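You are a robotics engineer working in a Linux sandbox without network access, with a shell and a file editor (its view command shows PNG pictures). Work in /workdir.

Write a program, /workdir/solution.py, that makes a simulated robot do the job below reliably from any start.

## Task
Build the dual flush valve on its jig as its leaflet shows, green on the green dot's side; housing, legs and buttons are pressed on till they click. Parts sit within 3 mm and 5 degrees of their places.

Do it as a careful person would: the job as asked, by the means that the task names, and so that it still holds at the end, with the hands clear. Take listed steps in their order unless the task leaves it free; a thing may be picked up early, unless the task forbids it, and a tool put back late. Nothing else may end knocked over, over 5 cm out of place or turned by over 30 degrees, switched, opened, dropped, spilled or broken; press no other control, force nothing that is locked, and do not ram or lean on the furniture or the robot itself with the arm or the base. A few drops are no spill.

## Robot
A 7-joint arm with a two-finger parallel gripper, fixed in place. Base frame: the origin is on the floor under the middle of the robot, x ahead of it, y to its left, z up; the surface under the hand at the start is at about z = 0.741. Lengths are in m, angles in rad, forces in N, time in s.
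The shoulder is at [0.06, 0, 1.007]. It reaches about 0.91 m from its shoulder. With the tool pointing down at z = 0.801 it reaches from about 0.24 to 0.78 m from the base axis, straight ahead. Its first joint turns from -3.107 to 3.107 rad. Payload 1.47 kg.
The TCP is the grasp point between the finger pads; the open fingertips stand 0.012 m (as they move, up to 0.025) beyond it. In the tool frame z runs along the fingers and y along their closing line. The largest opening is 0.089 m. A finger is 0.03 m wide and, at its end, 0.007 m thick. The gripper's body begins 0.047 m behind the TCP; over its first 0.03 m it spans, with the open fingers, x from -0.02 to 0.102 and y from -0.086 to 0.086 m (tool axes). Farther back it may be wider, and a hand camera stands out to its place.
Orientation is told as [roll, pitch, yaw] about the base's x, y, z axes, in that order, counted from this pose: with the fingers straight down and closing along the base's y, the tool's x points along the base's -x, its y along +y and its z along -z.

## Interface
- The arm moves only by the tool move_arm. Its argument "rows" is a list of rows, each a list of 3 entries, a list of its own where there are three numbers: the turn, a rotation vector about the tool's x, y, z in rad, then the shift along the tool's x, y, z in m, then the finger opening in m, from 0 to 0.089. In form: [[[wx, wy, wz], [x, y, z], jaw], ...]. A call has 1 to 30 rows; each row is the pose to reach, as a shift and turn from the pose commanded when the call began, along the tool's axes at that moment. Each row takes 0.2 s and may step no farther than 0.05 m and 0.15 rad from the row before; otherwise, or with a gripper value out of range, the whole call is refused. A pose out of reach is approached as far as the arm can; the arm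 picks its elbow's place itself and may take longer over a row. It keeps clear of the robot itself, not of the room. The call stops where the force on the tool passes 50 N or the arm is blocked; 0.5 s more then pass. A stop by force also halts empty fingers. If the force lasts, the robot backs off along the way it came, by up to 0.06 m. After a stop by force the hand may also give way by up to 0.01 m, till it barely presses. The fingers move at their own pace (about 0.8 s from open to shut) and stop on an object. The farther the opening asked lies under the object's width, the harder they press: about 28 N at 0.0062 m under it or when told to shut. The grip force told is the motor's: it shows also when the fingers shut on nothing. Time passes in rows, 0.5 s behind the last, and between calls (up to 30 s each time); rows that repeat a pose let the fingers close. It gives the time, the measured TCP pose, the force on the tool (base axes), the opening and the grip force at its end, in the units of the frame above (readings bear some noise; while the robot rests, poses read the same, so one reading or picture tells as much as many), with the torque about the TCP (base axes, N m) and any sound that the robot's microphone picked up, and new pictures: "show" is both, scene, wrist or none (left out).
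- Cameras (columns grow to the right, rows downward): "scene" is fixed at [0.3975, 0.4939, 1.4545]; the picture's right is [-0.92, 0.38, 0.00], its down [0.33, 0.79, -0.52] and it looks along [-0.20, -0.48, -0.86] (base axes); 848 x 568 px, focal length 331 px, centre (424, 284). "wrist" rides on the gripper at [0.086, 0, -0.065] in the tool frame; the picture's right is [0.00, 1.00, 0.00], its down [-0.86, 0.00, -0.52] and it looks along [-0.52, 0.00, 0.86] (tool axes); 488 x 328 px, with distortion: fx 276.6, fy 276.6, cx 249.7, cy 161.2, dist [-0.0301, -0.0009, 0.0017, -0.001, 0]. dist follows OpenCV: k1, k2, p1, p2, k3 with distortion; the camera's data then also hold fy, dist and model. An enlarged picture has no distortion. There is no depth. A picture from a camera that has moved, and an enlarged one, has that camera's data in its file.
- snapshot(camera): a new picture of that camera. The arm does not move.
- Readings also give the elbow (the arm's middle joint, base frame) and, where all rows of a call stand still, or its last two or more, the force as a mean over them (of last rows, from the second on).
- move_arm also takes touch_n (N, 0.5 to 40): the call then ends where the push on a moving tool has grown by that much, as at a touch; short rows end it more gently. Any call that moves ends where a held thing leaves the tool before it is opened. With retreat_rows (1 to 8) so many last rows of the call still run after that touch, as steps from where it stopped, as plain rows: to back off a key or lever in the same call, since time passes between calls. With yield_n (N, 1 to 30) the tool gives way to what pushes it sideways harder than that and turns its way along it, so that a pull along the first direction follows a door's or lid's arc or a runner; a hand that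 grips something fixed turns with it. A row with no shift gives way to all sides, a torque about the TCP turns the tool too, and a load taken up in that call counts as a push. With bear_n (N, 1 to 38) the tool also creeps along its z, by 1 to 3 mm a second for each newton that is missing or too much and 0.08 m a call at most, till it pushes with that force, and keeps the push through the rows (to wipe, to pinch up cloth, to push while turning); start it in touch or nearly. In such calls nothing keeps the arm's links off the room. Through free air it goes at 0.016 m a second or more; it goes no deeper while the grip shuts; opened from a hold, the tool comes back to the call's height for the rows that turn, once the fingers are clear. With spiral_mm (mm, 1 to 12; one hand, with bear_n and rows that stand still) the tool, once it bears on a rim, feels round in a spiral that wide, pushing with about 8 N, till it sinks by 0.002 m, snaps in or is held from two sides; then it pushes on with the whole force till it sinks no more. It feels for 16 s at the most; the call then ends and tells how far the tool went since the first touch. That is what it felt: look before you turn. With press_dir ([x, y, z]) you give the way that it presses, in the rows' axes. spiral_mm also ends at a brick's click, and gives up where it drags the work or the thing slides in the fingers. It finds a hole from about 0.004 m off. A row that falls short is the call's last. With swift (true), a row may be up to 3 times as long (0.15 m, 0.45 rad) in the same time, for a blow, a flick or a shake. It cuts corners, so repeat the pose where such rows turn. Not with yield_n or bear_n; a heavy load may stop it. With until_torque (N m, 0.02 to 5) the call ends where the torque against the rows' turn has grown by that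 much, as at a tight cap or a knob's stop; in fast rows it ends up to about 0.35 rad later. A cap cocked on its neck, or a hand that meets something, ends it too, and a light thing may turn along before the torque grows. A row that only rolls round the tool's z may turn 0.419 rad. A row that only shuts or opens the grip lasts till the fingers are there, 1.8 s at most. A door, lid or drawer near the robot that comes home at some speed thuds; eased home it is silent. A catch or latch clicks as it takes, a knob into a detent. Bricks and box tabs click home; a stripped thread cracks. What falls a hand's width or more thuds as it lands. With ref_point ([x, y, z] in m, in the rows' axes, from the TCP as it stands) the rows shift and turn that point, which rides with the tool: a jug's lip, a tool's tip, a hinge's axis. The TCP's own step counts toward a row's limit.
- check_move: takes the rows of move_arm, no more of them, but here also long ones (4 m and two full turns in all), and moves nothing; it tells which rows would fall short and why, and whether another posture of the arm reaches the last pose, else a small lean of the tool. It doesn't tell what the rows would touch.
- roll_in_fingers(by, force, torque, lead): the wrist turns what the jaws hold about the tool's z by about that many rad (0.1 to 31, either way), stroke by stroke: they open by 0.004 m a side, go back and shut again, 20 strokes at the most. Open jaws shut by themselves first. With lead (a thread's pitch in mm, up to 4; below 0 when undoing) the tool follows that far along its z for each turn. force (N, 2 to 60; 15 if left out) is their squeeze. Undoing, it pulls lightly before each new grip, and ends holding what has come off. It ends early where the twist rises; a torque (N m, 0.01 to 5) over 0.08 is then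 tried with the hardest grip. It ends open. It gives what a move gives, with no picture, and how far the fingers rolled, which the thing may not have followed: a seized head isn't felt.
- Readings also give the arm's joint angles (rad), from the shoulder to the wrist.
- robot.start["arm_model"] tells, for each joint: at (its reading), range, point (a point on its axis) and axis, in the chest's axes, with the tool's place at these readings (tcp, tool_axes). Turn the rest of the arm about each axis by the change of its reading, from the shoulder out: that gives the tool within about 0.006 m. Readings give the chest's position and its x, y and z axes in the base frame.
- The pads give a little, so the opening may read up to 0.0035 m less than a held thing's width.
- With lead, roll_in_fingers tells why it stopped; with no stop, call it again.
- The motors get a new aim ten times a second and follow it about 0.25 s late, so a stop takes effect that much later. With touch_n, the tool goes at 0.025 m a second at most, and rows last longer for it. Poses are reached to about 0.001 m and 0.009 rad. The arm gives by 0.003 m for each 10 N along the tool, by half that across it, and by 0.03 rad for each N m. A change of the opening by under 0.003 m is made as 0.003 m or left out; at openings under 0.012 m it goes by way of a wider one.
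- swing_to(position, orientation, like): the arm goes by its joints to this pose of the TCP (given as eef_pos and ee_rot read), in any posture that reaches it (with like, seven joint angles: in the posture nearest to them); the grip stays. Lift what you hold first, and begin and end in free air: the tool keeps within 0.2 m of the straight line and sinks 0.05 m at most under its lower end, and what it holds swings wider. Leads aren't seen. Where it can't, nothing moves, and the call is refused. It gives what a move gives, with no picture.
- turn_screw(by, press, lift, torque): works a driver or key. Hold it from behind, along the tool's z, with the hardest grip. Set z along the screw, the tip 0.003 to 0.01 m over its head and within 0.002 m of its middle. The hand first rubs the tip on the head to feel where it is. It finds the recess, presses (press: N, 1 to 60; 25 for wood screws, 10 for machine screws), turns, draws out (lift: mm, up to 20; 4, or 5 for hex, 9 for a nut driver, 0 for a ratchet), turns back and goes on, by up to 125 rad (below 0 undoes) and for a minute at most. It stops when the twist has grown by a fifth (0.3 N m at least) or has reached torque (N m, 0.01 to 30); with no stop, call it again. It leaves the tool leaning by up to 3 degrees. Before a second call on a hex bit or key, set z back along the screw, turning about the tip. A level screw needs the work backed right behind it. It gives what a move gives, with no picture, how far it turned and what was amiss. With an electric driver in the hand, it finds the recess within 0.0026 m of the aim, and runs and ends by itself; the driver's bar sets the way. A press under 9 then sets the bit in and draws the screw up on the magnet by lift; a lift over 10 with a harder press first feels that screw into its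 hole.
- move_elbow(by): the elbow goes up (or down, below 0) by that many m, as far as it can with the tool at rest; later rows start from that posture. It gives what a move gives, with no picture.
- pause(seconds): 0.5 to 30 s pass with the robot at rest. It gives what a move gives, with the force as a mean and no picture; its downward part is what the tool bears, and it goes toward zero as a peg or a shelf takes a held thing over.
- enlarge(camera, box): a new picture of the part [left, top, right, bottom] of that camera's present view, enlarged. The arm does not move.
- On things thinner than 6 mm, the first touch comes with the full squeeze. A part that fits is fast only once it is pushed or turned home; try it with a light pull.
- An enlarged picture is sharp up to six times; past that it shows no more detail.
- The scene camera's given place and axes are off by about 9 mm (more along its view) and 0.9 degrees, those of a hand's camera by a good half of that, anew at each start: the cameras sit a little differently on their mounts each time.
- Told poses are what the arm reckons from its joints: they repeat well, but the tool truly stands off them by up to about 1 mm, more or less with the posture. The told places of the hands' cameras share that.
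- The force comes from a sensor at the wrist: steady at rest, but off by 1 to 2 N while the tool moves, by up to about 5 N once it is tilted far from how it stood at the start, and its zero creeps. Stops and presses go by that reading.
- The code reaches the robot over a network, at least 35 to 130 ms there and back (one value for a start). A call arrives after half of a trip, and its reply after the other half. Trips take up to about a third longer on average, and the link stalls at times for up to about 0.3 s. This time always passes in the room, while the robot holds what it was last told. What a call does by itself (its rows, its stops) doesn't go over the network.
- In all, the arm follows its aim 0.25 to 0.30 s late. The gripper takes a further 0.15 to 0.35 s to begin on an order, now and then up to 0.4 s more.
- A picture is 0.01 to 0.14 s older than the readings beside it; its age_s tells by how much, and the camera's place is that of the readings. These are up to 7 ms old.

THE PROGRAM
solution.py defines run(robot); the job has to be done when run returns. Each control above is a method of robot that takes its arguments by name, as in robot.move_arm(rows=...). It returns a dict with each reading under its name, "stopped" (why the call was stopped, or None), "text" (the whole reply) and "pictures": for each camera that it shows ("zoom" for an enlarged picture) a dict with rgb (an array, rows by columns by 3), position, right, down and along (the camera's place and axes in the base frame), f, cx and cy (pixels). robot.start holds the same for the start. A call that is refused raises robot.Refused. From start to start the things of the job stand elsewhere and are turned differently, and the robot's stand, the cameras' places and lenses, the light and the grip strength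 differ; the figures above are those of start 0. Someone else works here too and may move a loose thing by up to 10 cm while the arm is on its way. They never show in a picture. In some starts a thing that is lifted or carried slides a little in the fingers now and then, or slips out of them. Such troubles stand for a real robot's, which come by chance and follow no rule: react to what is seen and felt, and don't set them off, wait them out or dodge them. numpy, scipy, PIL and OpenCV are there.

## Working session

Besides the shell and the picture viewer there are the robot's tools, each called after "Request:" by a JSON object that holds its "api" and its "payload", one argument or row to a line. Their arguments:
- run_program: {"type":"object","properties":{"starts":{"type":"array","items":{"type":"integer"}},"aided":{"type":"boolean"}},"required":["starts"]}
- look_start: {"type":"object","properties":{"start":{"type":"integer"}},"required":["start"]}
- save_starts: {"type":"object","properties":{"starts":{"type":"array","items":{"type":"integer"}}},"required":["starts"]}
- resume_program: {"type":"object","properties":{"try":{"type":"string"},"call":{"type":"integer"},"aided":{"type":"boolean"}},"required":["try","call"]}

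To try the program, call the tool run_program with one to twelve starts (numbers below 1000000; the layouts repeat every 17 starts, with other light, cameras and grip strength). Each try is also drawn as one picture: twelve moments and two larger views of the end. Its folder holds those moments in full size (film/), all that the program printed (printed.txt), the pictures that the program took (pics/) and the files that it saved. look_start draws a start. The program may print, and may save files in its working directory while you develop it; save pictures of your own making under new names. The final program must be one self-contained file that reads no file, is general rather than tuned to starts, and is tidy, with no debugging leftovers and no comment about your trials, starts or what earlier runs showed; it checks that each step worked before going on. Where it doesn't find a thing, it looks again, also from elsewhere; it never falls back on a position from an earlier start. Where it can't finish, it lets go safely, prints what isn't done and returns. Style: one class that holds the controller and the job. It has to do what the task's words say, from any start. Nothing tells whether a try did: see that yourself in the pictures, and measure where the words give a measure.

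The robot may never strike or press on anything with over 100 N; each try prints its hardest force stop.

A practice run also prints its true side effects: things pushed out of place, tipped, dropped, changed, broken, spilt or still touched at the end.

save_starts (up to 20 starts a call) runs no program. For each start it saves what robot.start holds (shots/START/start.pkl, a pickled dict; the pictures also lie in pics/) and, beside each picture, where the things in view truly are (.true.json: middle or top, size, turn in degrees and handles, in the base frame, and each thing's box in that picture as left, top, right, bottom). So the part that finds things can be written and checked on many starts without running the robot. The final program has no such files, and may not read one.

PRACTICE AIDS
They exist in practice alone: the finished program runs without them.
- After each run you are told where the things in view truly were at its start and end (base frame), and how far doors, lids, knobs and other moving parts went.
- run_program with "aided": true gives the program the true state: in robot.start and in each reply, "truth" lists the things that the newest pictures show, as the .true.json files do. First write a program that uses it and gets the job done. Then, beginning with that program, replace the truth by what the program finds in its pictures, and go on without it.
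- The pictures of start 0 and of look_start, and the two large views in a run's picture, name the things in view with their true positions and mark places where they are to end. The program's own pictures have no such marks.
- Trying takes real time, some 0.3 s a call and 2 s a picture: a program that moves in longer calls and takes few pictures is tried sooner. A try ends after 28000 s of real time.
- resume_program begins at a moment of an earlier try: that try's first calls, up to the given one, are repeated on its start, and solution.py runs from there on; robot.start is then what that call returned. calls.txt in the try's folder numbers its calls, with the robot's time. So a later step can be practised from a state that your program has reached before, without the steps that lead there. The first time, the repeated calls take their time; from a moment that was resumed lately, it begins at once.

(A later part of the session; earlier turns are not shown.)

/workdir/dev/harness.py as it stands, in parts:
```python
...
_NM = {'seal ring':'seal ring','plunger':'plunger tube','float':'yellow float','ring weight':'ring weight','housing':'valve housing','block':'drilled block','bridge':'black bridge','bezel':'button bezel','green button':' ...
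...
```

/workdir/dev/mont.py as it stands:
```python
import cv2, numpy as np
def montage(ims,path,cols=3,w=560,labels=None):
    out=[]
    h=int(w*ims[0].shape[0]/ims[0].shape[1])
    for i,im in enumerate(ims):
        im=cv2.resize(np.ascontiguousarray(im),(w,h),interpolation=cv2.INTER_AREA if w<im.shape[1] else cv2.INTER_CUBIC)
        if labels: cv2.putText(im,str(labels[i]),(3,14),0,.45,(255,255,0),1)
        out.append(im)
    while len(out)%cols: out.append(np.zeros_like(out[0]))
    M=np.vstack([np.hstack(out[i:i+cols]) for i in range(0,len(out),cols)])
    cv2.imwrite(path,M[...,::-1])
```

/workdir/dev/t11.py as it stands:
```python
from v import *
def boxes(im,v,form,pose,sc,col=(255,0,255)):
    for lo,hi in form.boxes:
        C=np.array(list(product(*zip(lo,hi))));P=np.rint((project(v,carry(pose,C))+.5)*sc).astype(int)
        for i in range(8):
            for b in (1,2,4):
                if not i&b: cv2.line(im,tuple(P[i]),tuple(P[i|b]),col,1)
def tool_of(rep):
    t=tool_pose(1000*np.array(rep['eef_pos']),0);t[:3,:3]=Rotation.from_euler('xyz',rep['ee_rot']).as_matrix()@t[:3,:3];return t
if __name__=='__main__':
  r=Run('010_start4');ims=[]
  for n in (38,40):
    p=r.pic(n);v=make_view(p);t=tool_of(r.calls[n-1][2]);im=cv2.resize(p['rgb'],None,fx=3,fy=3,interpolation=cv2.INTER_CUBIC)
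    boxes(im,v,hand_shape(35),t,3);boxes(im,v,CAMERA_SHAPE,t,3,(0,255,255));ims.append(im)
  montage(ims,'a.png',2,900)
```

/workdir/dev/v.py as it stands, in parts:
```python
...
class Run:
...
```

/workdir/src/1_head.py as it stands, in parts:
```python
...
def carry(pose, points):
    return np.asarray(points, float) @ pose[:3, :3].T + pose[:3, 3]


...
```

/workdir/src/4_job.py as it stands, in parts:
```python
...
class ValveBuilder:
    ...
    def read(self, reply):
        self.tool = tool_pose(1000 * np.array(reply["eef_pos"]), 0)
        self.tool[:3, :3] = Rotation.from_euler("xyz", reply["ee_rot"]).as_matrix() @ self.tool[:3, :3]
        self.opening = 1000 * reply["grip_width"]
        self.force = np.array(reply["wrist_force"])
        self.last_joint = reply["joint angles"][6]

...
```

Request:
{"api": "run_program", "payload": {
  "starts": [3,5,6,8,1,2],
  "aided": true
}}

```text
start 3: the program ran to its end; ended at 485 s after 188 calls; force stops 0; side effects: none; picture: runs/011_start3/film.png
truly, at the start (base frame, m): seal ring middle [0.246, 0.532, 0.75], turned -172.0 degrees; plunger tube middle [0.32, 0.587, 0.789], turned 121.0 degrees; yellow float middle [0.165, 0.481, 0.761], turned -19.0 degrees; ring weight middle [0.326, 0.351, 0.752], turned 152.0 degrees; black bridge middle [0.291, 0.264, 0.754], turned 147.0 degrees; green push rod middle [0.637, 0.367, 0.787], turned -44.0 degrees; blue push rod middle [0.67, 0.336, 0.787], turned -44.0 degrees; button bezel middle [0.49, 0.237, 0.752], turned -161.0 degrees; valve housing middle [0.138, 0.631, 0.778], turned -26.0 degrees; bridge leg middle [0.57, 0.431, 0.814], turned -44.0 degrees; bridge leg middle [0.603, 0.399, 0.814], turned -44.0 degrees; large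 flush button middle [0.38, 0.28, 0.758], turned -120.0 degrees; small flush button middle [0.493, 0.147, 0.758], turned 113.0 degrees; valve base middle [0.419, 0.423, 0.786], turned -49.0 degrees; leaflet middle [0.439, 0.68, 0.879], turned -47.0 degrees; brown spares box right front ear middle [0.03, 0.669, 0.747], turned to -0.0 degrees (shut 90.0, open 0.0)
truly, at the end (base frame, m): seal ring middle [0.419, 0.423, 0.79], turned 160.0 degrees; plunger tube middle [0.419, 0.423, 0.837], turned 99.0 degrees; yellow float middle [0.42, 0.423, 0.814], turned -61.0 degrees; ring weight middle [0.42, 0.423, 0.835], turned 147.0 degrees; black bridge middle [0.291, 0.264, 0.754], turned 147.0 degrees; green push rod middle [0.637, 0.367, 0.787], turned -44.0 degrees; blue push rod middle [0.67, 0.336, 0.787], turned -44.0 degrees; button bezel middle [0.49, 0.237, 0.752], turned -161.0 degrees; valve housing middle [0.174, 0.697, 0.774], turned -31.0 degrees; bridge leg middle [0.57, 0.431, 0.814], turned -44.0 degrees; bridge leg middle [0.603, 0.399, 0.814], turned -44.0 degrees; large flush button middle [0.38, 0.28, 0.758], turned -120.0 degrees; small flush button middle [0.493, 0.147, 0.758], turned 113.0 degrees
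truly, parts that move: brown spares box right front ear turns from 90 (shut) to 0 (open) degrees: -0 at the start, -0 to -0 on the way, -0 at the end; bench vice screw bar turns from 0 (shut) to 200 (open) degrees: 0 at the start, 0 to 0 on the way, 0 at the end; bench vice jaw slides from 0 (shut) to 80 (open) mm: 0 at the start, 0 to 0 on the way, 0 at the end; brown spares box right side turns from 90 (shut) to 0 (open) degrees: -0 at the start, -0 to -0 on the way, -0 at the end; brown spares box right back ear turns from 90 (shut) to 0 (open) degrees: 0 at the start, 0 to 0 on the way, 0 at the end
the housing slipped out of the fingers
the housing is nowhere to be seen
the housing is nowhere to be seen

start 5: the program ran to its end; ended at 562 s after 299 calls; force stops 0; side effects: flush large button is still touched; picture: runs/011_start5/film.png
truly, at the start (base frame, m): seal ring middle [0.309, 0.291, 0.738], turned -146.0 degrees; plunger tube middle [0.259, 0.506, 0.776], turned -123.0 degrees; yellow float middle [0.261, 0.421, 0.749], turned -149.0 degrees; ring weight middle [0.362, 0.481, 0.74], turned -152.0 degrees; black bridge middle [0.374, 0.205, 0.742], turned 65.0 degrees; green push rod middle [0.67, 0.261, 0.775], turned -54.0 degrees; blue push rod middle [0.697, 0.224, 0.775], turned -54.0 degrees; button bezel middle [0.524, 0.137, 0.74], turned -70.0 degrees; valve housing middle [0.315, 0.571, 0.766], turned 88.0 degrees; bridge leg middle [0.616, 0.336, 0.802], turned -54.0 degrees; bridge leg middle [0.643, 0.299, 0.802], turned -54.0 degrees; large flush button middle [0.449, 0.071, 0.746], turned -33.0 degrees; small flush button middle [0.661, 0.151, 0.746], turned 33.0 degrees; valve base middle [0.44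, 0.384, 0.774], turned -48.0 degrees; drilled block middle [0.657, 0.28, 0.745], turned -54.0 degrees; bench vice screw bar middle [0.713, 0.416, 0.9], turned to 0.0 degrees (shut 0.0, open 200.0)
truly, at the end (base frame, m): black bridge middle [0.44, 0.385, 0.887], turned -48.0 degrees; green push rod middle [0.428, 0.397, 0.875], turned 142.0 degrees; button bezel middle [0.439, 0.385, 0.901], turned -50.0 degrees; valve housing middle [0.44, 0.384, 0.806], turned 61.0 degrees; bridge leg middle [0.411, 0.416, 0.837], turned -48.0 degrees; large flush button middle [0.431, 0.395, 0.927], turned -173.0 degrees; small flush button middle [0.661, 0.151, 0.746], turned 33.0 degrees; valve base middle [0.44, 0.384, 0.774], turned -48.0 degrees; leaflet middle [0.51, 0.627, 0.866], turned -48.0 degrees; bench vice screw bar middle [0.713, 0.416, 0.9], turned to 0.0 degrees (shut 0.0, open 200.0); drilled block middle [0.657, 0.28, 0.745], turned -54.0 degrees; bench vice jaw middle [0.768, 0.466, 0.924], slid to 0.0 (shut 0.0, open 0.08)
truly, parts that move: bench vice screw bar turns from 0 (shut) to 200 (open) degrees: 0 at the start, 0 to 0 on the way, 0 at the end; bench vice jaw slides from 0 (shut) to 80 (open) mm: 0 at the start, 0 to 0 on the way, 0 at the end; brown spares box right side turns from 90 (shut) to 0 (open) degrees: -0 at the start, -0 to -0 on the way, -0 at the end; brown spares box right back ear turns from 90 (shut) to 0 (open) degrees: 0 at the start, 0 to 0 on the way, 0 at the end
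the green button does not go onto its seat

start 6: the program ran to its end; ended at 590 s after 340 calls; force stops 0; side effects: flush large button is still touched; picture: runs/011_start6/film.png
truly, at the start (base frame, m): seal ring middle [0.578, 0.254, 0.744], turned -9.0 degrees; plunger tube middle [0.564, 0.325, 0.783], turned 88.0 degrees; yellow float middle [0.467, 0.443, 0.755], turned 140.0 degrees; ring weight middle [0.326, 0.385, 0.746], turned -165.0 degrees; black bridge middle [0.454, -0.071, 0.748], turned -151.0 degrees; green push rod middle [0.622, -0.119, 0.782], turned -106.0 degrees; blue push rod middle [0.609, -0.164, 0.782], turned -106.0 degrees; button bezel middle [0.362, 0.148, 0.747], turned -143.0 degrees; valve housing middle [0.333, 0.305, 0.773], turned -53.0 degrees; bridge leg middle [0.646, -0.031, 0.808], turned -106.0 degrees; bridge leg middle [0.634, -0.075, 0.808], turned -106.0 degrees; large flush button middle [0.349, 0.027, 0.752], turned -9.0 degrees; small flush button middle [0.405, -0.212, 0.752], turned 37.0 degrees; drilled block middle [0.628, -0.097, 0.752], turned -106.0 degrees; valve base middle [0.537, 0.096, 0.78], turned -86.0 degrees; bench vice screw bar middle [0.77, -0.05, 0.906], turned to 0.0 degrees (shut 0.0, open 200.0)
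truly, at the end (base frame, m): plunger tube middle [0.538, 0.096, 0.831], turned 59.0 degrees; black bridge middle [0.538, 0.096, 0.893], turned -86.0 degrees; green push rod middle [0.537, 0.114, 0.882], turned -68.0 degrees; blue push rod middle [0.539, 0.077, 0.882], turned 94.0 degrees; button bezel middle [0.537, 0.096, 0.908], turned -86.0 degrees; valve housing middle [0.537, 0.096, 0.813], turned -103.0 degrees; bridge leg middle [0.535, 0.139, 0.843], turned -101.0 degrees; bridge leg middle [0.54, 0.053, 0.843], turned 78.0 degrees; large flush button middle [0.535, 0.111, 0.935], turned 171.0 degrees; small flush button middle [0.405, -0.212, 0.752], turned 37.0 degrees; valve base middle [0.537, 0.096, 0.78], turned -86.0 degrees; leaflet middle [0.744, 0.228, 0.873], turned -87.0 degrees; drilled block middle [0.628, -0.098, 0.752], turned -105.0 degrees; bench vice jaw middle [0.844, -0.045, 0.93], slid to 0.0 (shut 0.0, open 0.08)
truly, parts that move: bench vice screw bar turns from 0 (shut) to 200 (open) degrees: 0 at the start, 0 to 0 on the way, 0 at the end; bench vice jaw slides from 0 (shut) to 80 (open) mm: 0 at the start, 0 to 0 on the way, 0 at the end; brown spares box right back ear turns from 90 (shut) to 0 (open) degrees: 0 at the start, 0 to 0 on the way, 0 at the end; brown spares box right side turns from 90 (shut) to 0 (open) degrees: -0 at the start, -0 to -0 on the way, -0 at the end; brown spares box right front ear turns from 90 (shut) to 0 (open) degrees: -0 at the start, -0 to -0 on the way, -0 at the end; brown spares box inner wall turns from 90 (shut) to 0 (open) degrees: 0 at the start, 0 to 0 on the way, 0 at the end
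the ring weight slipped out of the fingers
the fingers did not get hold of the blue rod
the green button does not go onto its seat

start 8: the program ran to its end; ended at 512 s after 289 calls; force stops 0; side effects: flush large button is still touched; picture: runs/011_start8/film.png
truly, at the start (base frame, m): seal ring middle [0.302, 0.451, 0.751], turned -57.0 degrees; plunger tube middle [0.292, 0.634, 0.789], turned -99.0 degrees; yellow float middle [0.226, 0.416, 0.762], turned -59.0 degrees; ring weight middle [0.231, 0.514, 0.753], turned -164.0 degrees; black bridge middle [0.52, 0.238, 0.755], turned -152.0 degrees; green push rod middle [0.579, 0.4, 0.788], turned -55.0 degrees; blue push rod middle [0.606, 0.362, 0.788], turned -55.0 degrees; button bezel middle [0.409, 0.332, 0.753], turned -131.0 degrees; valve housing middle [0.166, 0.561, 0.779], turned 164.0 degrees; bridge leg middle [0.527, 0.476, 0.815], turned -55.0 degrees; bridge leg middle [0.553, 0.438, 0.815], turned -55.0 degrees; large flush button middle [0.421, 0.252, 0.759], turned 72.0 degrees; small flush button middle [0.73, 0.429, 0.759], turned 94.0 degrees; brown spares box right front ear middle [-0.015, 0.742, 0.748], turned to -0.0 degrees (shut 90.0, open 0.0)
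truly, at the end (base frame, m): black bridge middle [0.397, 0.538, 0.9], turned -43.0 degrees; green push rod middle [0.385, 0.55, 0.888], turned -32.0 degrees; button bezel middle [0.397, 0.538, 0.914], turned -42.0 degrees; bridge leg middle [0.366, 0.566, 0.85], turned -58.0 degrees; large flush button middle [0.386, 0.548, 0.941], turned 83.0 degrees; small flush button middle [0.73, 0.429, 0.759], turned 94.0 degrees; valve base middle [0.397, 0.537, 0.787], turned -43.0 degrees; leaflet middle [0.403, 0.804, 0.879], turned -40.0 degrees; bench vice screw bar middle [0.666, 0.59, 0.913], turned to 0.0 degrees (shut 0.0, open 200.0); drilled block middle [0.566, 0.419, 0.758], turned -55.0 degrees; bench vice jaw middle [0.717, 0.645, 0.937], slid to 0.0 (shut 0.0, open 0.08)
truly, parts that move: brown spares box right front ear turns from 90 (shut) to 0 (open) degrees: -0 at the start, -0 to -0 on the way, -0 at the end; bench vice screw bar turns from 0 (shut) to 200 (open) degrees: 0 at the start, 0 to 0 on the way, 0 at the end; bench vice jaw slides from 0 (shut) to 80 (open) mm: 0 at the start, 0 to 0 on the way, 0 at the end; brown spares box right side turns from 90 (shut) to 0 (open) degrees: -0 at the start, -0 to -0 on the way, -0 at the end
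the green button does not go onto its seat

start 1: the program ran to its end; ended at 516 s after 287 calls; force stops 0; side effects: none; picture: runs/011_start1/film.png
truly, at the start (base frame, m): seal ring middle [0.256, 0.439, 0.748], turned 172.0 degrees; plunger tube middle [0.098, 0.585, 0.787], turned 162.0 degrees; yellow float middle [0.216, 0.653, 0.759], turned 2.0 degrees; ring weight middle [0.396, 0.355, 0.75], turned -111.0 degrees; black bridge middle [0.488, 0.211, 0.752], turned 13.0 degrees; green push rod middle [0.607, 0.273, 0.786], turned -54.0 degrees; blue push rod middle [0.634, 0.235, 0.786], turned -54.0 degrees; button bezel middle [0.314, 0.311, 0.751], turned -13.0 degrees; valve housing middle [0.305, 0.568, 0.777], turned 33.0 degrees; bridge leg middle [0.554, 0.348, 0.812], turned -54.0 degrees; bridge leg middle [0.581, 0.31, 0.812], turned -54.0 degrees; large flush button middle [0.785, 0.343, 0.756], turned 123.0 degrees; small flush button middle [0.59, 0.402, 0.756], turned -73.0 degrees; drilled block middle [0.594, 0.291, 0.756], turned -54.0 degrees
truly, at the end (base frame, m): plunger tube middle [0.452, 0.468, 0.835], turned 123.0 degrees; black bridge middle [0.453, 0.468, 0.897], turned -43.0 degrees; green push rod middle [0.439, 0.481, 0.886], turned 148.0 degrees; blue push rod middle [0.517, 0.367, 0.747], turned -44.0 degrees; button bezel middle [0.314, 0.311, 0.751], turned -13.0 degrees; valve housing middle [0.452, 0.468, 0.817], turned 9.0 degrees; bridge leg middle [0.42, 0.497, 0.847], turned -43.0 degrees; bridge leg middle [0.483, 0.438, 0.847], turned 137.0 degrees; large flush button middle [0.785, 0.343, 0.756], turned 123.0 degrees; small flush button middle [0.59, 0.402, 0.756],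 turned -73.0 degrees; drilled block middle [0.594, 0.292, 0.756], turned -54.0 degrees; valve insert middle [0.757, 0.096, 0.767], turned -43.0 degrees; valve insert middle [0.797, 0.058, 0.767], turned -43.0 degrees; drilled block middle [0.816, 0.078, 0.754], turned -43.0 degrees; bench vice screw bar middle [0.721, 0.521, 0.91], turned to 0.0 degrees (shut 0.0, open 200.0); valve base middle [0.452, 0.468, 0.784], turned -43.0 degrees
truly, parts that move: bench vice screw bar turns from 0 (shut) to 200 (open) degrees: 0 at the start, 0 to 0 on the way, 0 at the end; bench vice jaw slides from 0 (shut) to 80 (open) mm: 0 at the start, 0 to 0 on the way, 0 at the end; brown spares box right front ear turns from 90 (shut) to 0 (open) degrees: -0 at the start, -0 to -0 on the way, -0 at the end; brown spares box right side turns from 90 (shut) to 0 (open) degrees: -0 at the start, -0 to -0 on the way, -0 at the end; brown spares box wall top turns from 90 (shut) to 0 (open) degrees: -0 at the start, -0 to -0 on the way, -0 at the end; brown spares box right back ear turns from 90 (shut) to 0 (open) degrees: 0 at the start, 0 to 0 on the way, 0 at the end
the blue rod slipped out of the fingers
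the blue rod is no longer where it was
the blue rod is no longer where it was

start 2: the program ran to its end; ended at 325 s after 170 calls; force stops 0; side effects: none; picture: runs/011_start2/film.png
truly, at the start (base frame, m): seal ring middle [0.204, 0.457, 0.735], turned -168.0 degrees; plunger tube middle [0.341, 0.632, 0.773], turned -173.0 degrees; yellow float middle [0.292, 0.536, 0.746], turned 168.0 degrees; ring weight middle [0.398, 0.29, 0.737], turned 7.0 degrees; black bridge middle [0.683, 0.437, 0.739], turned 146.0 degrees; green push rod middle [0.634, 0.309, 0.772], turned -43.0 degrees; blue push rod middle [0.667, 0.278, 0.772], turned -43.0 degrees; button bezel middle [0.324, 0.397, 0.737], turned -29.0 degrees; valve housing middle [0.217, 0.682, 0.763], turned -28.0 degrees; bridge leg middle [0.567, 0.372, 0.799], turned -43.0 degrees; bridge leg middle [0.6, 0.341, 0.799], turned -43.0 degrees; large flush button middle [0.536, 0.219, 0.743], turned 53.0 degrees; small flush button middle [0.332, 0.314, 0.743], turned 109.0 degrees; drilled block middle [0.617, 0.325, 0.742], turned -43.0 degrees; valve base middle [0.429, 0.488, 0.771], turned -41.0 degrees
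truly, at the end (base frame, m): plunger tube middle [0.428, 0.488, 0.821], turned 168.0 degrees; black bridge middle [0.683, 0.437, 0.739], turned 146.0 degrees; green push rod middle [0.634, 0.309, 0.772], turned -43.0 degrees; button bezel middle [0.324, 0.397, 0.737], turned -29.0 degrees; valve housing middle [0.429, 0.488, 0.803], turned -53.0 degrees; bridge leg middle [0.5, 0.43, 0.791], turned 31.0 degrees; bridge leg middle [0.6, 0.341, 0.799], turned -43.0 degrees; large flush button middle [0.536, 0.219, 0.743], turned 53.0 degrees; small flush button middle [0.332, 0.314, 0.743], turned 109.0 degrees; drilled block middle [0.617, 0.325, 0.742], turned -43.0 degrees; bench vice screw bar middle [0.696, 0.551, 0.897], turned to 0.0 degrees (shut 0.0, open 200.0); valve base middle [0.429, 0.488, 0.771], turned -41.0 degrees; bench vice jaw middle [0.745, 0.607, 0.921], slid to 0.0 (shut 0.0, open 0.08); flow meter middle [0.784, 0.169, 0.772], turned -41.0 degrees; valve insert middle [0.747, 0.127, 0.754], turned -41.0 degrees; leaflet middle [0.474, 0.712, 0.864], turned -39.0 degrees
truly, parts that move: bench vice screw bar turns from 0 (shut) to 200 (open) degrees: 0 at the start, 0 to 0 on the way, 0 at the end; bench vice jaw slides from 0 (shut) to 80 (open) mm: 0 at the start, 0 to 0 on the way, 0 at the end; brown spares box right front ear turns from 90 (shut) to 0 (open) degrees: -0 at the start, -0 to -0 on the way, -0 at the end; brown spares box right side turns from 90 (shut) to 0 (open) degrees: -0 at the start, -0 to -0 on the way, -0 at the end; brown spares box right back ear turns from 90 (shut) to 0 (open) degrees: 0 at the start, 0 to 0 on the way, 0 at the end
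the first leg slipped out of the fingers
the first leg is no longer where it was
the first leg is no longer where it was
```

```bash
cd /workdir/dev && cat > ev.py <<'E'
# in-hand truth history: slides and slip-outs
from t11 import *
import core,re,os
for d in sorted(sum((glob.glob(f'/workdir/runs/{a}*') for a in sys.argv[1:]),[])):
    name=os.path.basename(d);r=Run(name);L=open(d+'/log.txt').read().splitlines();cur=None;out=[]
    for l in L:
        w=l.split()
        if len(w)>2 and w[1]=='==': cur=' '.join(w[2:-1])
        if len(w)>2 and w[1]=='gripped':
            n0=int(w[0]);ref=None;t0=r.calls[n0][2]['time_s'];jaw0=r.calls[n0][1]['rows'][-1][2];last=np.zeros(3)
            for n in range(n0,len(r.calls)):
                c,kw,rep=r.calls[n]
                if c!='move_arm': continue
                if kw['rows'][-1][2]>jaw0: break
                T=tool_of(rep);ts=[t for t in rep.get('truth',[]) if t['name']==core._NM[cur]]
                if ts:
                    t=min(ts,key=lambda t:norm(np.array(t['centre'])*1000-T[:3,3]));p=carry(inv(T),np.array(t['centre'])*1000)
                    if ref is None: ref=p
                if 'left' in str(rep['stopped']) or 'held' in str(rep['stopped']):
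                    out.append(f"{cur} OUT@{n} +{rep['time_s']-t0:.1f}s row {re.findall(r'row (\d+)',rep['stopped'])}/{len(kw['rows'])} moved {(T-tool_of(r.calls[n0][2]))[:3,3].round()} {rep.get('heard')}");break
                if ts and norm(p-ref-last)>2: out.append(f"{cur} slide@{n} +{rep['time_s']-t0:.1f}s {(p-ref-last).round(1)} tilt {t['tilt']}{' touch' if 'touch_n' in kw else ''}");last=p-ref
    print(name,'; '.join(' '.join(o.split()) for o in out))
E
python3 ev.py 007 011; cd ..; grep -h STOP runs/011*/log.txt | grep -v 'changed by' | cut -c1-200; tail -qn1 runs/011*/log.txt
```

```text
007_start3 housing slide@159 +44.1s [-0.3 -0.6 -5.9] tilt 0; first leg slide@195 +32.3s [-0.7 -1. -4.1] tilt 0; first leg slide@197 +34.7s [ 0.3 0.4 -2.4] tilt 0; second leg slide@231 +33.6s [ 0.7 1.3 -3.7] tilt 4; bridge slide@247 +11.3s [-0.5 -0.3 2.3] tilt 2
007_start5 housing slide@150 +38.2s [ 0.3 -0.2 -2.5] tilt 1; housing slide@152 +40.8s [-0.2 -0.2 -3. ] tilt 1; housing slide@154 +43.4s [-0.2 0.3 -2.8] tilt 1; housing slide@155 +44.7s [-0.6 -0.5 -2.3] tilt 0; housing slide@156 +46.0s [ 0.1 0.2 -4.3] tilt 0; first leg slide@189 +34.0s [-0.9 0.4 -5.5] tilt 0; first leg slide@192 +37.9s [-0.3 -0. -4.3] tilt 0
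011_start1 green rod slide@224 +18.0s [ 0.3 -1.6 1.6] tilt 2; blue rod OUT@247 +6.7s row ['20']/22 moved [-160. 210. 186.] thud
011_start2 first leg OUT@130 +6.9s row ['19']/22 moved [-79. 68. 140.] thud
011_start3 housing OUT@103 +4.7s row ['12']/22 moved [ 60. -44. 163.] thud
011_start5 
011_start6 float slide@75 +6.6s [-0. 0.6 -4.8] tilt 0; ring weight OUT@91 +3.6s row ['8']/22 moved [ -1. 0. 163.] thud
011_start8 
127     STOP stopped in row 1: the held thing left the tool; the commanded pose is now the measured one
247     STOP stopped in row 20: the held thing left the tool; the commanded pose is now the measured one
130     STOP stopped in row 19: the held thing left the tool; the commanded pose is now the measured one
103     STOP stopped in row 12: the held thing left the tool; the commanded pose is now the measured one
91     STOP stopped in row 8: the held thing left the tool; the commanded pose is now the measured one
287 END real 565 cpu 56
170 END real 338 cpu 47
188 END real 562 cpu 269
299 END real 640 cpu 36
340 END real 662 cpu 55
289 END real 616 cpu 34
```

```bash
cd /workdir && sed -n '/== housing/,$p' runs/011_start8/log.txt | grep -v -e route -e 'changed by' -e 'plan \[' -e gripped | cut -c1-110 | sed 's/|-\?0 -\?0 -\?0)/)/;s/ tilt 0//' | head -100
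```

```text
93 == housing 0
96   measure housing s0.85 v1.00 d(-0.64 1.43 0.00) T(0.2 0.1 0.6)
99   measure housing s0.79 v0.83 d(-0.01 0.35 0.00) T(0.3 0.4 0.6)
102   in hand s0.88 v0.82 d(0.19 0.04 -0.72|0 -3 0) T(-0.0 -0.3 1.1)
103   measure plunger s1.00 v0.04 d(-0.32 -0.12 -0.00) T(-0.0 0.7 0.6)
109   lowered (0, 0) [0.2 -0.22 0.8 ] [-0.68 0.58 1.92] T(0.3 -0.4 -1.4)
116   pressed [-0.07 -0.18 2.09] [0.13 -0.14 4.8 ] [-0.17 -0.39]
117   pressed [-0.12 -0.13 2.09] [-0.03 -0.56 8.4 ] [-0.04 -0.48]
118   pressed [-0.14 -0.15 1.99] [0.32 -0.5 10.9 ] [-0.04 -0.57]
119   pressed [-0.21 -0.07 1.99] [0.77 -1.58 14.8 ] [0.03 -0.55]
120   pressed [-0.14 -0.43 1.89] [0.5 -1.14 17.4 ] [0.13 -0.75]
121   pressed [-0.16 -0.45 1.79] [0.82 -1.93 21.4 ] [0.05 -0.5 ]
122   pressed [-0.23 -0.37 1.79] [1.13 -3. 24. ] [0.11 -0.61]
123     SOUND heard snap
123   pressed [-0.08 -2.1 1.19] [1.22 -5.76 27.91] [0.19 -0.81]
126   measure housing s0.90 v0.61 d(0.20 0.30 -0.00) T(0.3 -0.2 0.6)
126 == first leg 0
128   measure first leg s0.84 v0.90 d(0.74 1.45 0.00) T(0.2 -0.8 0.1)
131   measure first leg s0.87 v0.52 d(-0.13 -0.06 0.00) T(1.1 -0.7 0.1)
134   in hand s0.77 v0.64 d(0.04 -0.33 0.14|-1 2 0) T(0.9 -0.8 -0.0)
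135   measure jig s0.87 v0.59 d(0.48 0.11 -0.00|-0 -0 -1) T(0.3 -0.5 0.1)
139   lowered (0, 0) [0.13 -0.29 0.8 ] [-0.37 0.32 1.21] T(-0.2 -1.4 -0.8)
145   pressed [-0.34 -0.84 1.04] [-0.15 0.01 4.2 ] [0.12 -0.4 ]
146   pressed [-0.46 -0.06 0.94] [-0.08 -0.06 6.4 ] [0.17 0. ]
147   pressed [-0.72 -0.02 0.84] [0.13 -0.14 8.8 ] [0.23 -0.4 ]
148   pressed [-0.52 0.25 0.74] [-0.09 -0.06 12.3 ] [0.4 -0.43]
149     SOUND heard snap
149   pressed [0.04 0.16 0.05] [-0.67 1.45 13.1 ] [0.27 -0.56]
152   measure first leg s0.87 v0.79 d(-0.06 0.41 0.00) T(0.0 -0.0 0.2)
152 == second leg 0
154   measure second leg s0.88 v0.90 d(0.77 1.06 -0.00) T(0.4 -0.6 0.1)
157   measure second leg s0.86 v0.52 d(-0.08 0.20 0.00) T(0.5 -0.5 0.1)
161   in hand s0.81 v0.62 d(0.02 -0.15 -0.58|-3 -2 0) T(0.2 0.4 0.5)
162   measure jig s0.90 v0.58 d(-0.74 0.16 -0.00|0 -0 -2) T(-0.1 0.1 0.1)
164   lowered (0, 0) [0.26 -0.72 0.8 ] [-0.04 0.14 3.43] T(-0.6 -0.2 -0.9)
170   pressed [-0.3 0.46 1.24] [-0. 0. 3.9] [0.09 -0.43]
171   pressed [-0.25 0.16 1.24] [0.07 0.07 6.1 ] [-0.01 -0.58]
172   pressed [0.26 0.56 1.05] [-0.15 0.01 9.6 ] [-0.03 -0.41]
173   pressed [-0.24 0.33 1.05] [0.05 -0.07 11.7 ] [-0.32 -0.63]
174   pressed [-0.51 0.38 1.05] [-0.38 -0.19 15.3 ] [-0.03 -0.52]
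175   pressed [-0.64 0.72 0.95] [-0.17 -0.27 17.3 ] [0.03 -0.57]
176     SOUND heard snap
176   pressed [-0.67 -0.08 0.05] [0.35 -1.28 19.2 ] [0.13 -0.75]
179   measure second leg s0.90 v0.77 d(-0.48 -0.04 0.00) T(0.0 0.1 0.1)
179 == bridge 0
181   measure bridge s0.90 v1.00 d(0.08 -2.62 0.00|-0 -0 -2) T(0.0 -0.1 0.1)
184   measure bridge s0.89 v0.74 d(0.04 -0.02 0.00|-0 -0 1) T(-0.0 -0.1 0.1)
188   in hand s0.92 v0.73 d(-0.12 -0.23 0.04|1 -2 -2) T(0.4 -0.4 0.9)
189   measure first leg s0.85 v0.71 d(-0.23 -0.65 0.00) T(-0.6 -0.4 0.2)
189   measure second leg s0.00 v0.00 d(0.00 0.00 0.00) T(0.0 0.1 0.1)
191   lowered (0, 0) [0.14 -0.15 0.8 ] [0.23 0.22 0.46] T(-0.2 -0.2 0.1)
194   measure bridge s0.91 v0.89 d(0.11 0.59 0.00|-0 -0 7) T(0.4 0.3 0.1)
194 == green rod 0
196   measure green rod s0.90 v0.71 d(0.30 0.81 -0.00) T(0.4 -0.0 0.6)
199   measure green rod s0.86 v0.26 d(0.50 0.07 -0.00) T(-0.3 -0.4 0.6)
202   in hand s0.89 v0.56 d(-0.02 -0.04 0.49|-1 2 0) T(0.1 -0.4 -0.5)
203   measure bridge s0.86 v0.61 d(-0.05 -0.09 -0.00) T(0.3 0.3 0.1)
208   lowered (0, 0) [0.34 -0.37 1.1 ] [0.05 -0.24 -0.21] T(1.1 0.5 0.7)
211   measure green rod s0.94 v0.33 d(-0.16 -0.31 0.00) T(0.4 0.1 0.7)
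211 == blue rod 0
213   measure blue rod s0.94 v0.71 d(0.44 0.77 -0.00) T(-0.1 0.2 0.6)
216   measure blue rod s0.94 v0.24 d(0.08 -0.69 -0.00) T(0.3 -0.3 0.6 tilt 1)
220   in hand s0.90 v0.52 d(-0.01 0.11 -0.33|0 -2 0) T(-0.6 0.1 0.5)
221   measure bridge s0.95 v0.61 d(-0.37 -0.61 -0.00|0 0 3) T(-0.3 0.1 0.1)
226   lowered (0, 0) [0.25 -0.86 1. ] [0.21 0.08 0.45] T(-0.0 -0.0 0.6)
229   measure blue rod s0.96 v0.33 d(-0.59 -0.71 0.00) T(0.2 0.6 0.6)
229 == bezel 0
232   measure bezel s0.79 v1.00 d(-1.09 -1.15 -0.00|0 0 3) T(0.1 -0.5 0.6)
235   measure bezel s0.74 v0.82 d(0.25 -0.45 -0.00|0 0 13) T(-0.4 -0.4 0.6)
239   in hand s0.81 v0.82 d(-0.06 -0.17 0.08|-0 4 1) T(0.2 -1.0 0.2)
240   measure bridge s0.92 v0.32 d(0.45 -0.28 -0.00|0 -0 1) T(-0.2 -0.4 0.1)
243   lowered (0, 0) [0.18 -0.93 1.2 ] [-0.23 0.43 -0.08] T(0.8 -1.4 0.6)
246   measure bezel s0.83 v0.89 d(-0.47 0.69 -0.00|-0 0 -3) T(0.1 -0.2 0.6)
246 == green button 0
248   measure green button s0.97 v1.00 d(-2.09 0.98 0.00) T(0.6 0.3 0.1)
251   measure green button s0.90 v0.89 d(-0.21 0.77 0.00) T(0.1 -0.1 0.1)
255   in hand s0.93 v0.88 d(-0.02 -0.30 -0.45|-0 -8 0) T(-0.0 -0.1 0.6)
256   measure bezel s0.93 v0.43 d(0.12 -0.09 0.00) T(0.1 -0.4 0.6)
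258   lowered (0, 0) [0.17 -1.07 1.4 ] [-0.12 0.67 5.83] T(-0.0 -1.1 -4.8 tilt 1)
260   in hand s0.77 v0.89 d(-0.02 0.28 0.02|-0 -5 -0) T(-0.1 0.1 1.1 tilt 1)
262   lowered (0, 0) [0.09 -1.28 1.6 ] [-0.12 0.7 5.72] T(-0.0 -0.1 -4.8 tilt 1)
264   in hand s0.77 v0.88 d(0.02 0.09 0.40|0 5 0) T(0.5 -0.4 0.2 tilt 1)
267   lowered (1.5, 0) [0.45 -1.08 1.4 ] [-1.06 0.51 5.41] T(1.0 -1.1 -4.8 tilt 1)
269   in hand s0.77 v0.89 d(0.01 -0.17 -0.42|0 1 0) T(0.3 -0.4 1.0 tilt 1)
271   lowered (-1.5, 0) [-0.11 -1.06 1.5 ] [0.94 0.34 5.62] T(-1.0 -0.1 -4.8)
273   in hand s0.84 v0.89 d(-0.02 -0.11 0.31|0 -3 -0) T(-0.3 -0.2 0.6)
275   lowered (0, 1.2) [0.29 -1.64 1.5 ] [-0.14 1.96 5.42] T(-1.0 -2.1 -4.8 tilt 1)
277   in hand s0.83 v0.89 d(0.00 0.03 0.21|-0 1 0) T(-0.1 0.0 0.5 tilt 1)
279   lowered (0, -1.2) [0.04 -0.92 1.2 ] [-0.29 -0.42 5.11] T(1.0 -0.1 -4.8 tilt 1)
281   in hand s0.78 v0.89 d(-0.02 0.09 -0.19|0 -9 -0) T(0.1 -0.2 0.3 tilt 1)
283   lowered (3, 0) [1.32 -0.68 1.6 ] [-2.02 0.68 9.49] T(2.0 -2.1 -8.8 tilt 1)
285   in hand s0.79 v0.89 d(0.02 0.07 0.00|0 10 0) T(-0.1 -0.3 0.1 tilt 1)
287   lowered (-3, 0) [0.03 -1.2 1.2 ] [2.5 1.4 13.7] T(-2.0 0.9 -13.8 tilt 1)
289   in hand s0.89 v0.89 d(-0.02 -0.11 -0.57|0 -4 0) T(0.5 -0.3 0.3 tilt 1)
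289 SETBACK the green button does not go onto its seat
289 END real 616 cpu 34
```

```bash
cd /workdir
cat > dev/lg.sh <<'E'
#!/bin/bash
# lg.sh RUN from to
awk -v a=$2 -v b=$3 '($1+0>=a && $1+0<=b) || $1+0==0' /workdir/runs/$1/log.txt | grep -v -e route -e 'changed by' -e pressed | cut -c1-${4:-130} | sed 's/|-\?0 -\?0 -\?0)/)/;s/ tilt 0//;s/  */ /g'
E
chmod +x dev/lg.sh; dev/lg.sh 011_start6 70 84; grep -e 'blue rod' runs/011_start6/log.txt | head -5; dev/lg.sh 011_start1 217 228; cd dev; python3 v.py w600 011_start2 134 135 011_start1 251 252 011_start3 108 110
```

```text
70 measure float s0.92 v1.00 d(0.89 0.44 0.00) T(-0.3 -0.1 0.3)
72 gripped 41.30 27.70 [-0.2 0.1 0.5] [-0.09 1.21 -0.04]
73 measure float s0.87 v0.80 d(-0.39 1.39 0.00) T(0.6 0.0 0.3)
74 seat plan [0.07 0. 12.19]
77 in hand s0.93 v0.76 d(0.18 -0.22 -4.63|-0 -1 -0) T(-0.6 0.2 0.3)
78 measure plunger s0.80 v0.90 d(0.17 0.01 0.00) T(-0.2 0.1 -0.2)
81 lowered (0, 0) [0.2 -0.01 0.5 ] [-0.16 1.12 0.24] T(-1.3 0.1 -0.7)
84 measure float s0.93 v0.68 d(1.32 0.53 -0.00) T(-0.1 0.2 0.3)
84 == ring weight 0
84 grip plan [0.32 0. 1.25 19.44 0. 14. ]
248 == blue rod 0
250   measure blue rod s0.91 v0.71 d(0.41 1.33 -0.00|-0 -0 0) T(-0.5 0.7 -0.2 tilt 0)
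253   measure blue rod s0.84 v0.20 d(2.98 -0.03 -0.00|-0 -0 -0) T(-1.4 -2.2 -0.2 tilt 0)
255 SETBACK the fingers did not get hold of the blue rod
255 == blue rod 1
218 in hand s0.84 v0.61 d(-0.01 -0.13 6.05|-1 -47 -0) T(1.4 -0.6 -6.4)
219 measure bridge s0.84 v0.54 d(0.14 0.12 -0.00) T(0.9 -0.3 -0.6)
221 lowered (0, 0) [0.42 -0.16 0.9 ] [-0.04 -0.21 50.64] T(1.8 0.0 -57.1 tilt 3)
223 in hand s0.79 v0.57 d(0.01 -0.23 4.13|1 8 0) T(0.3 0.2 -10.4 tilt 3)
225 lowered (0, 0) [0.42 -0.01 0.2 ] [0.55 0.36 46.2 ] T(0.8 0.0 -56.1 tilt 2)
227 in hand s0.82 v0.71 d(0.02 -0.09 3.80|0 -61 0) T(2.5 -1.9 -13.4 tilt 2)
```

View /workdir/dev/a.png

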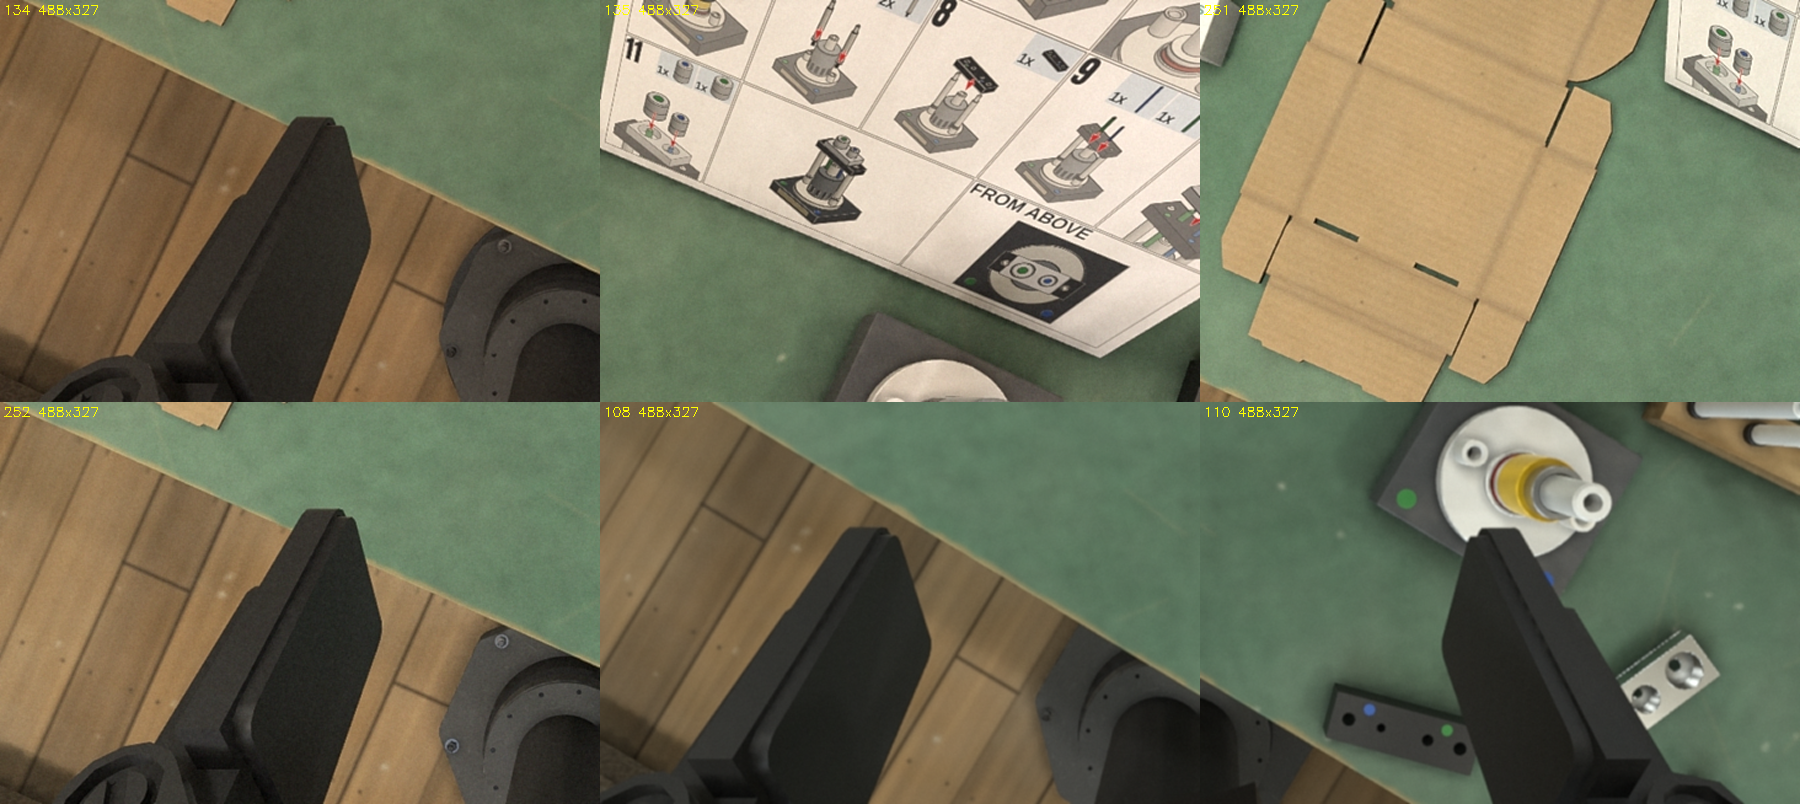

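```bash
cd /workdir; ls; ls runs dev; wc -l src/*
```

```text
dev
pics
runs
shots
solution.py
src
start0
dev:
a.png
b.png
build.py
c.png
cal.pkl
chk.py
core.py
data.py
ed.py
ev.py
exp1.py
exp2.py
explore1.py
explore2.py
h6.pkl
harness.py
leaf.png
lg.sh
m0.png
m1.png
m2.png
m3.png
meas.py
meas2.py
mont.py
o1
o2
t1.py
t10.py
t11.py
t12.py
t13.py
t14.py
t2.py
t3.py
t4.py
t5.py
t6.py
t7.py
t8.py
t9.py
tab.py
v.py

runs:
002_start6
003_start6
004_start1
005_start0
005_start2
005_start3
005_start4
005_start5
005_start6
005_start7
005_start8
006_start10
006_start11
006_start12
006_start13
006_start14
006_start15
006_start16
006_start9
007_start3
007_start5
008_start5
009_start5
010_start4
011_start1
011_start2
011_start3
011_start5
011_start6
011_start8
   76 src/1_head.py
  169 src/2_shapes.py
  281 src/3_vision.py
  482 src/4_job.py
 1008 total
```

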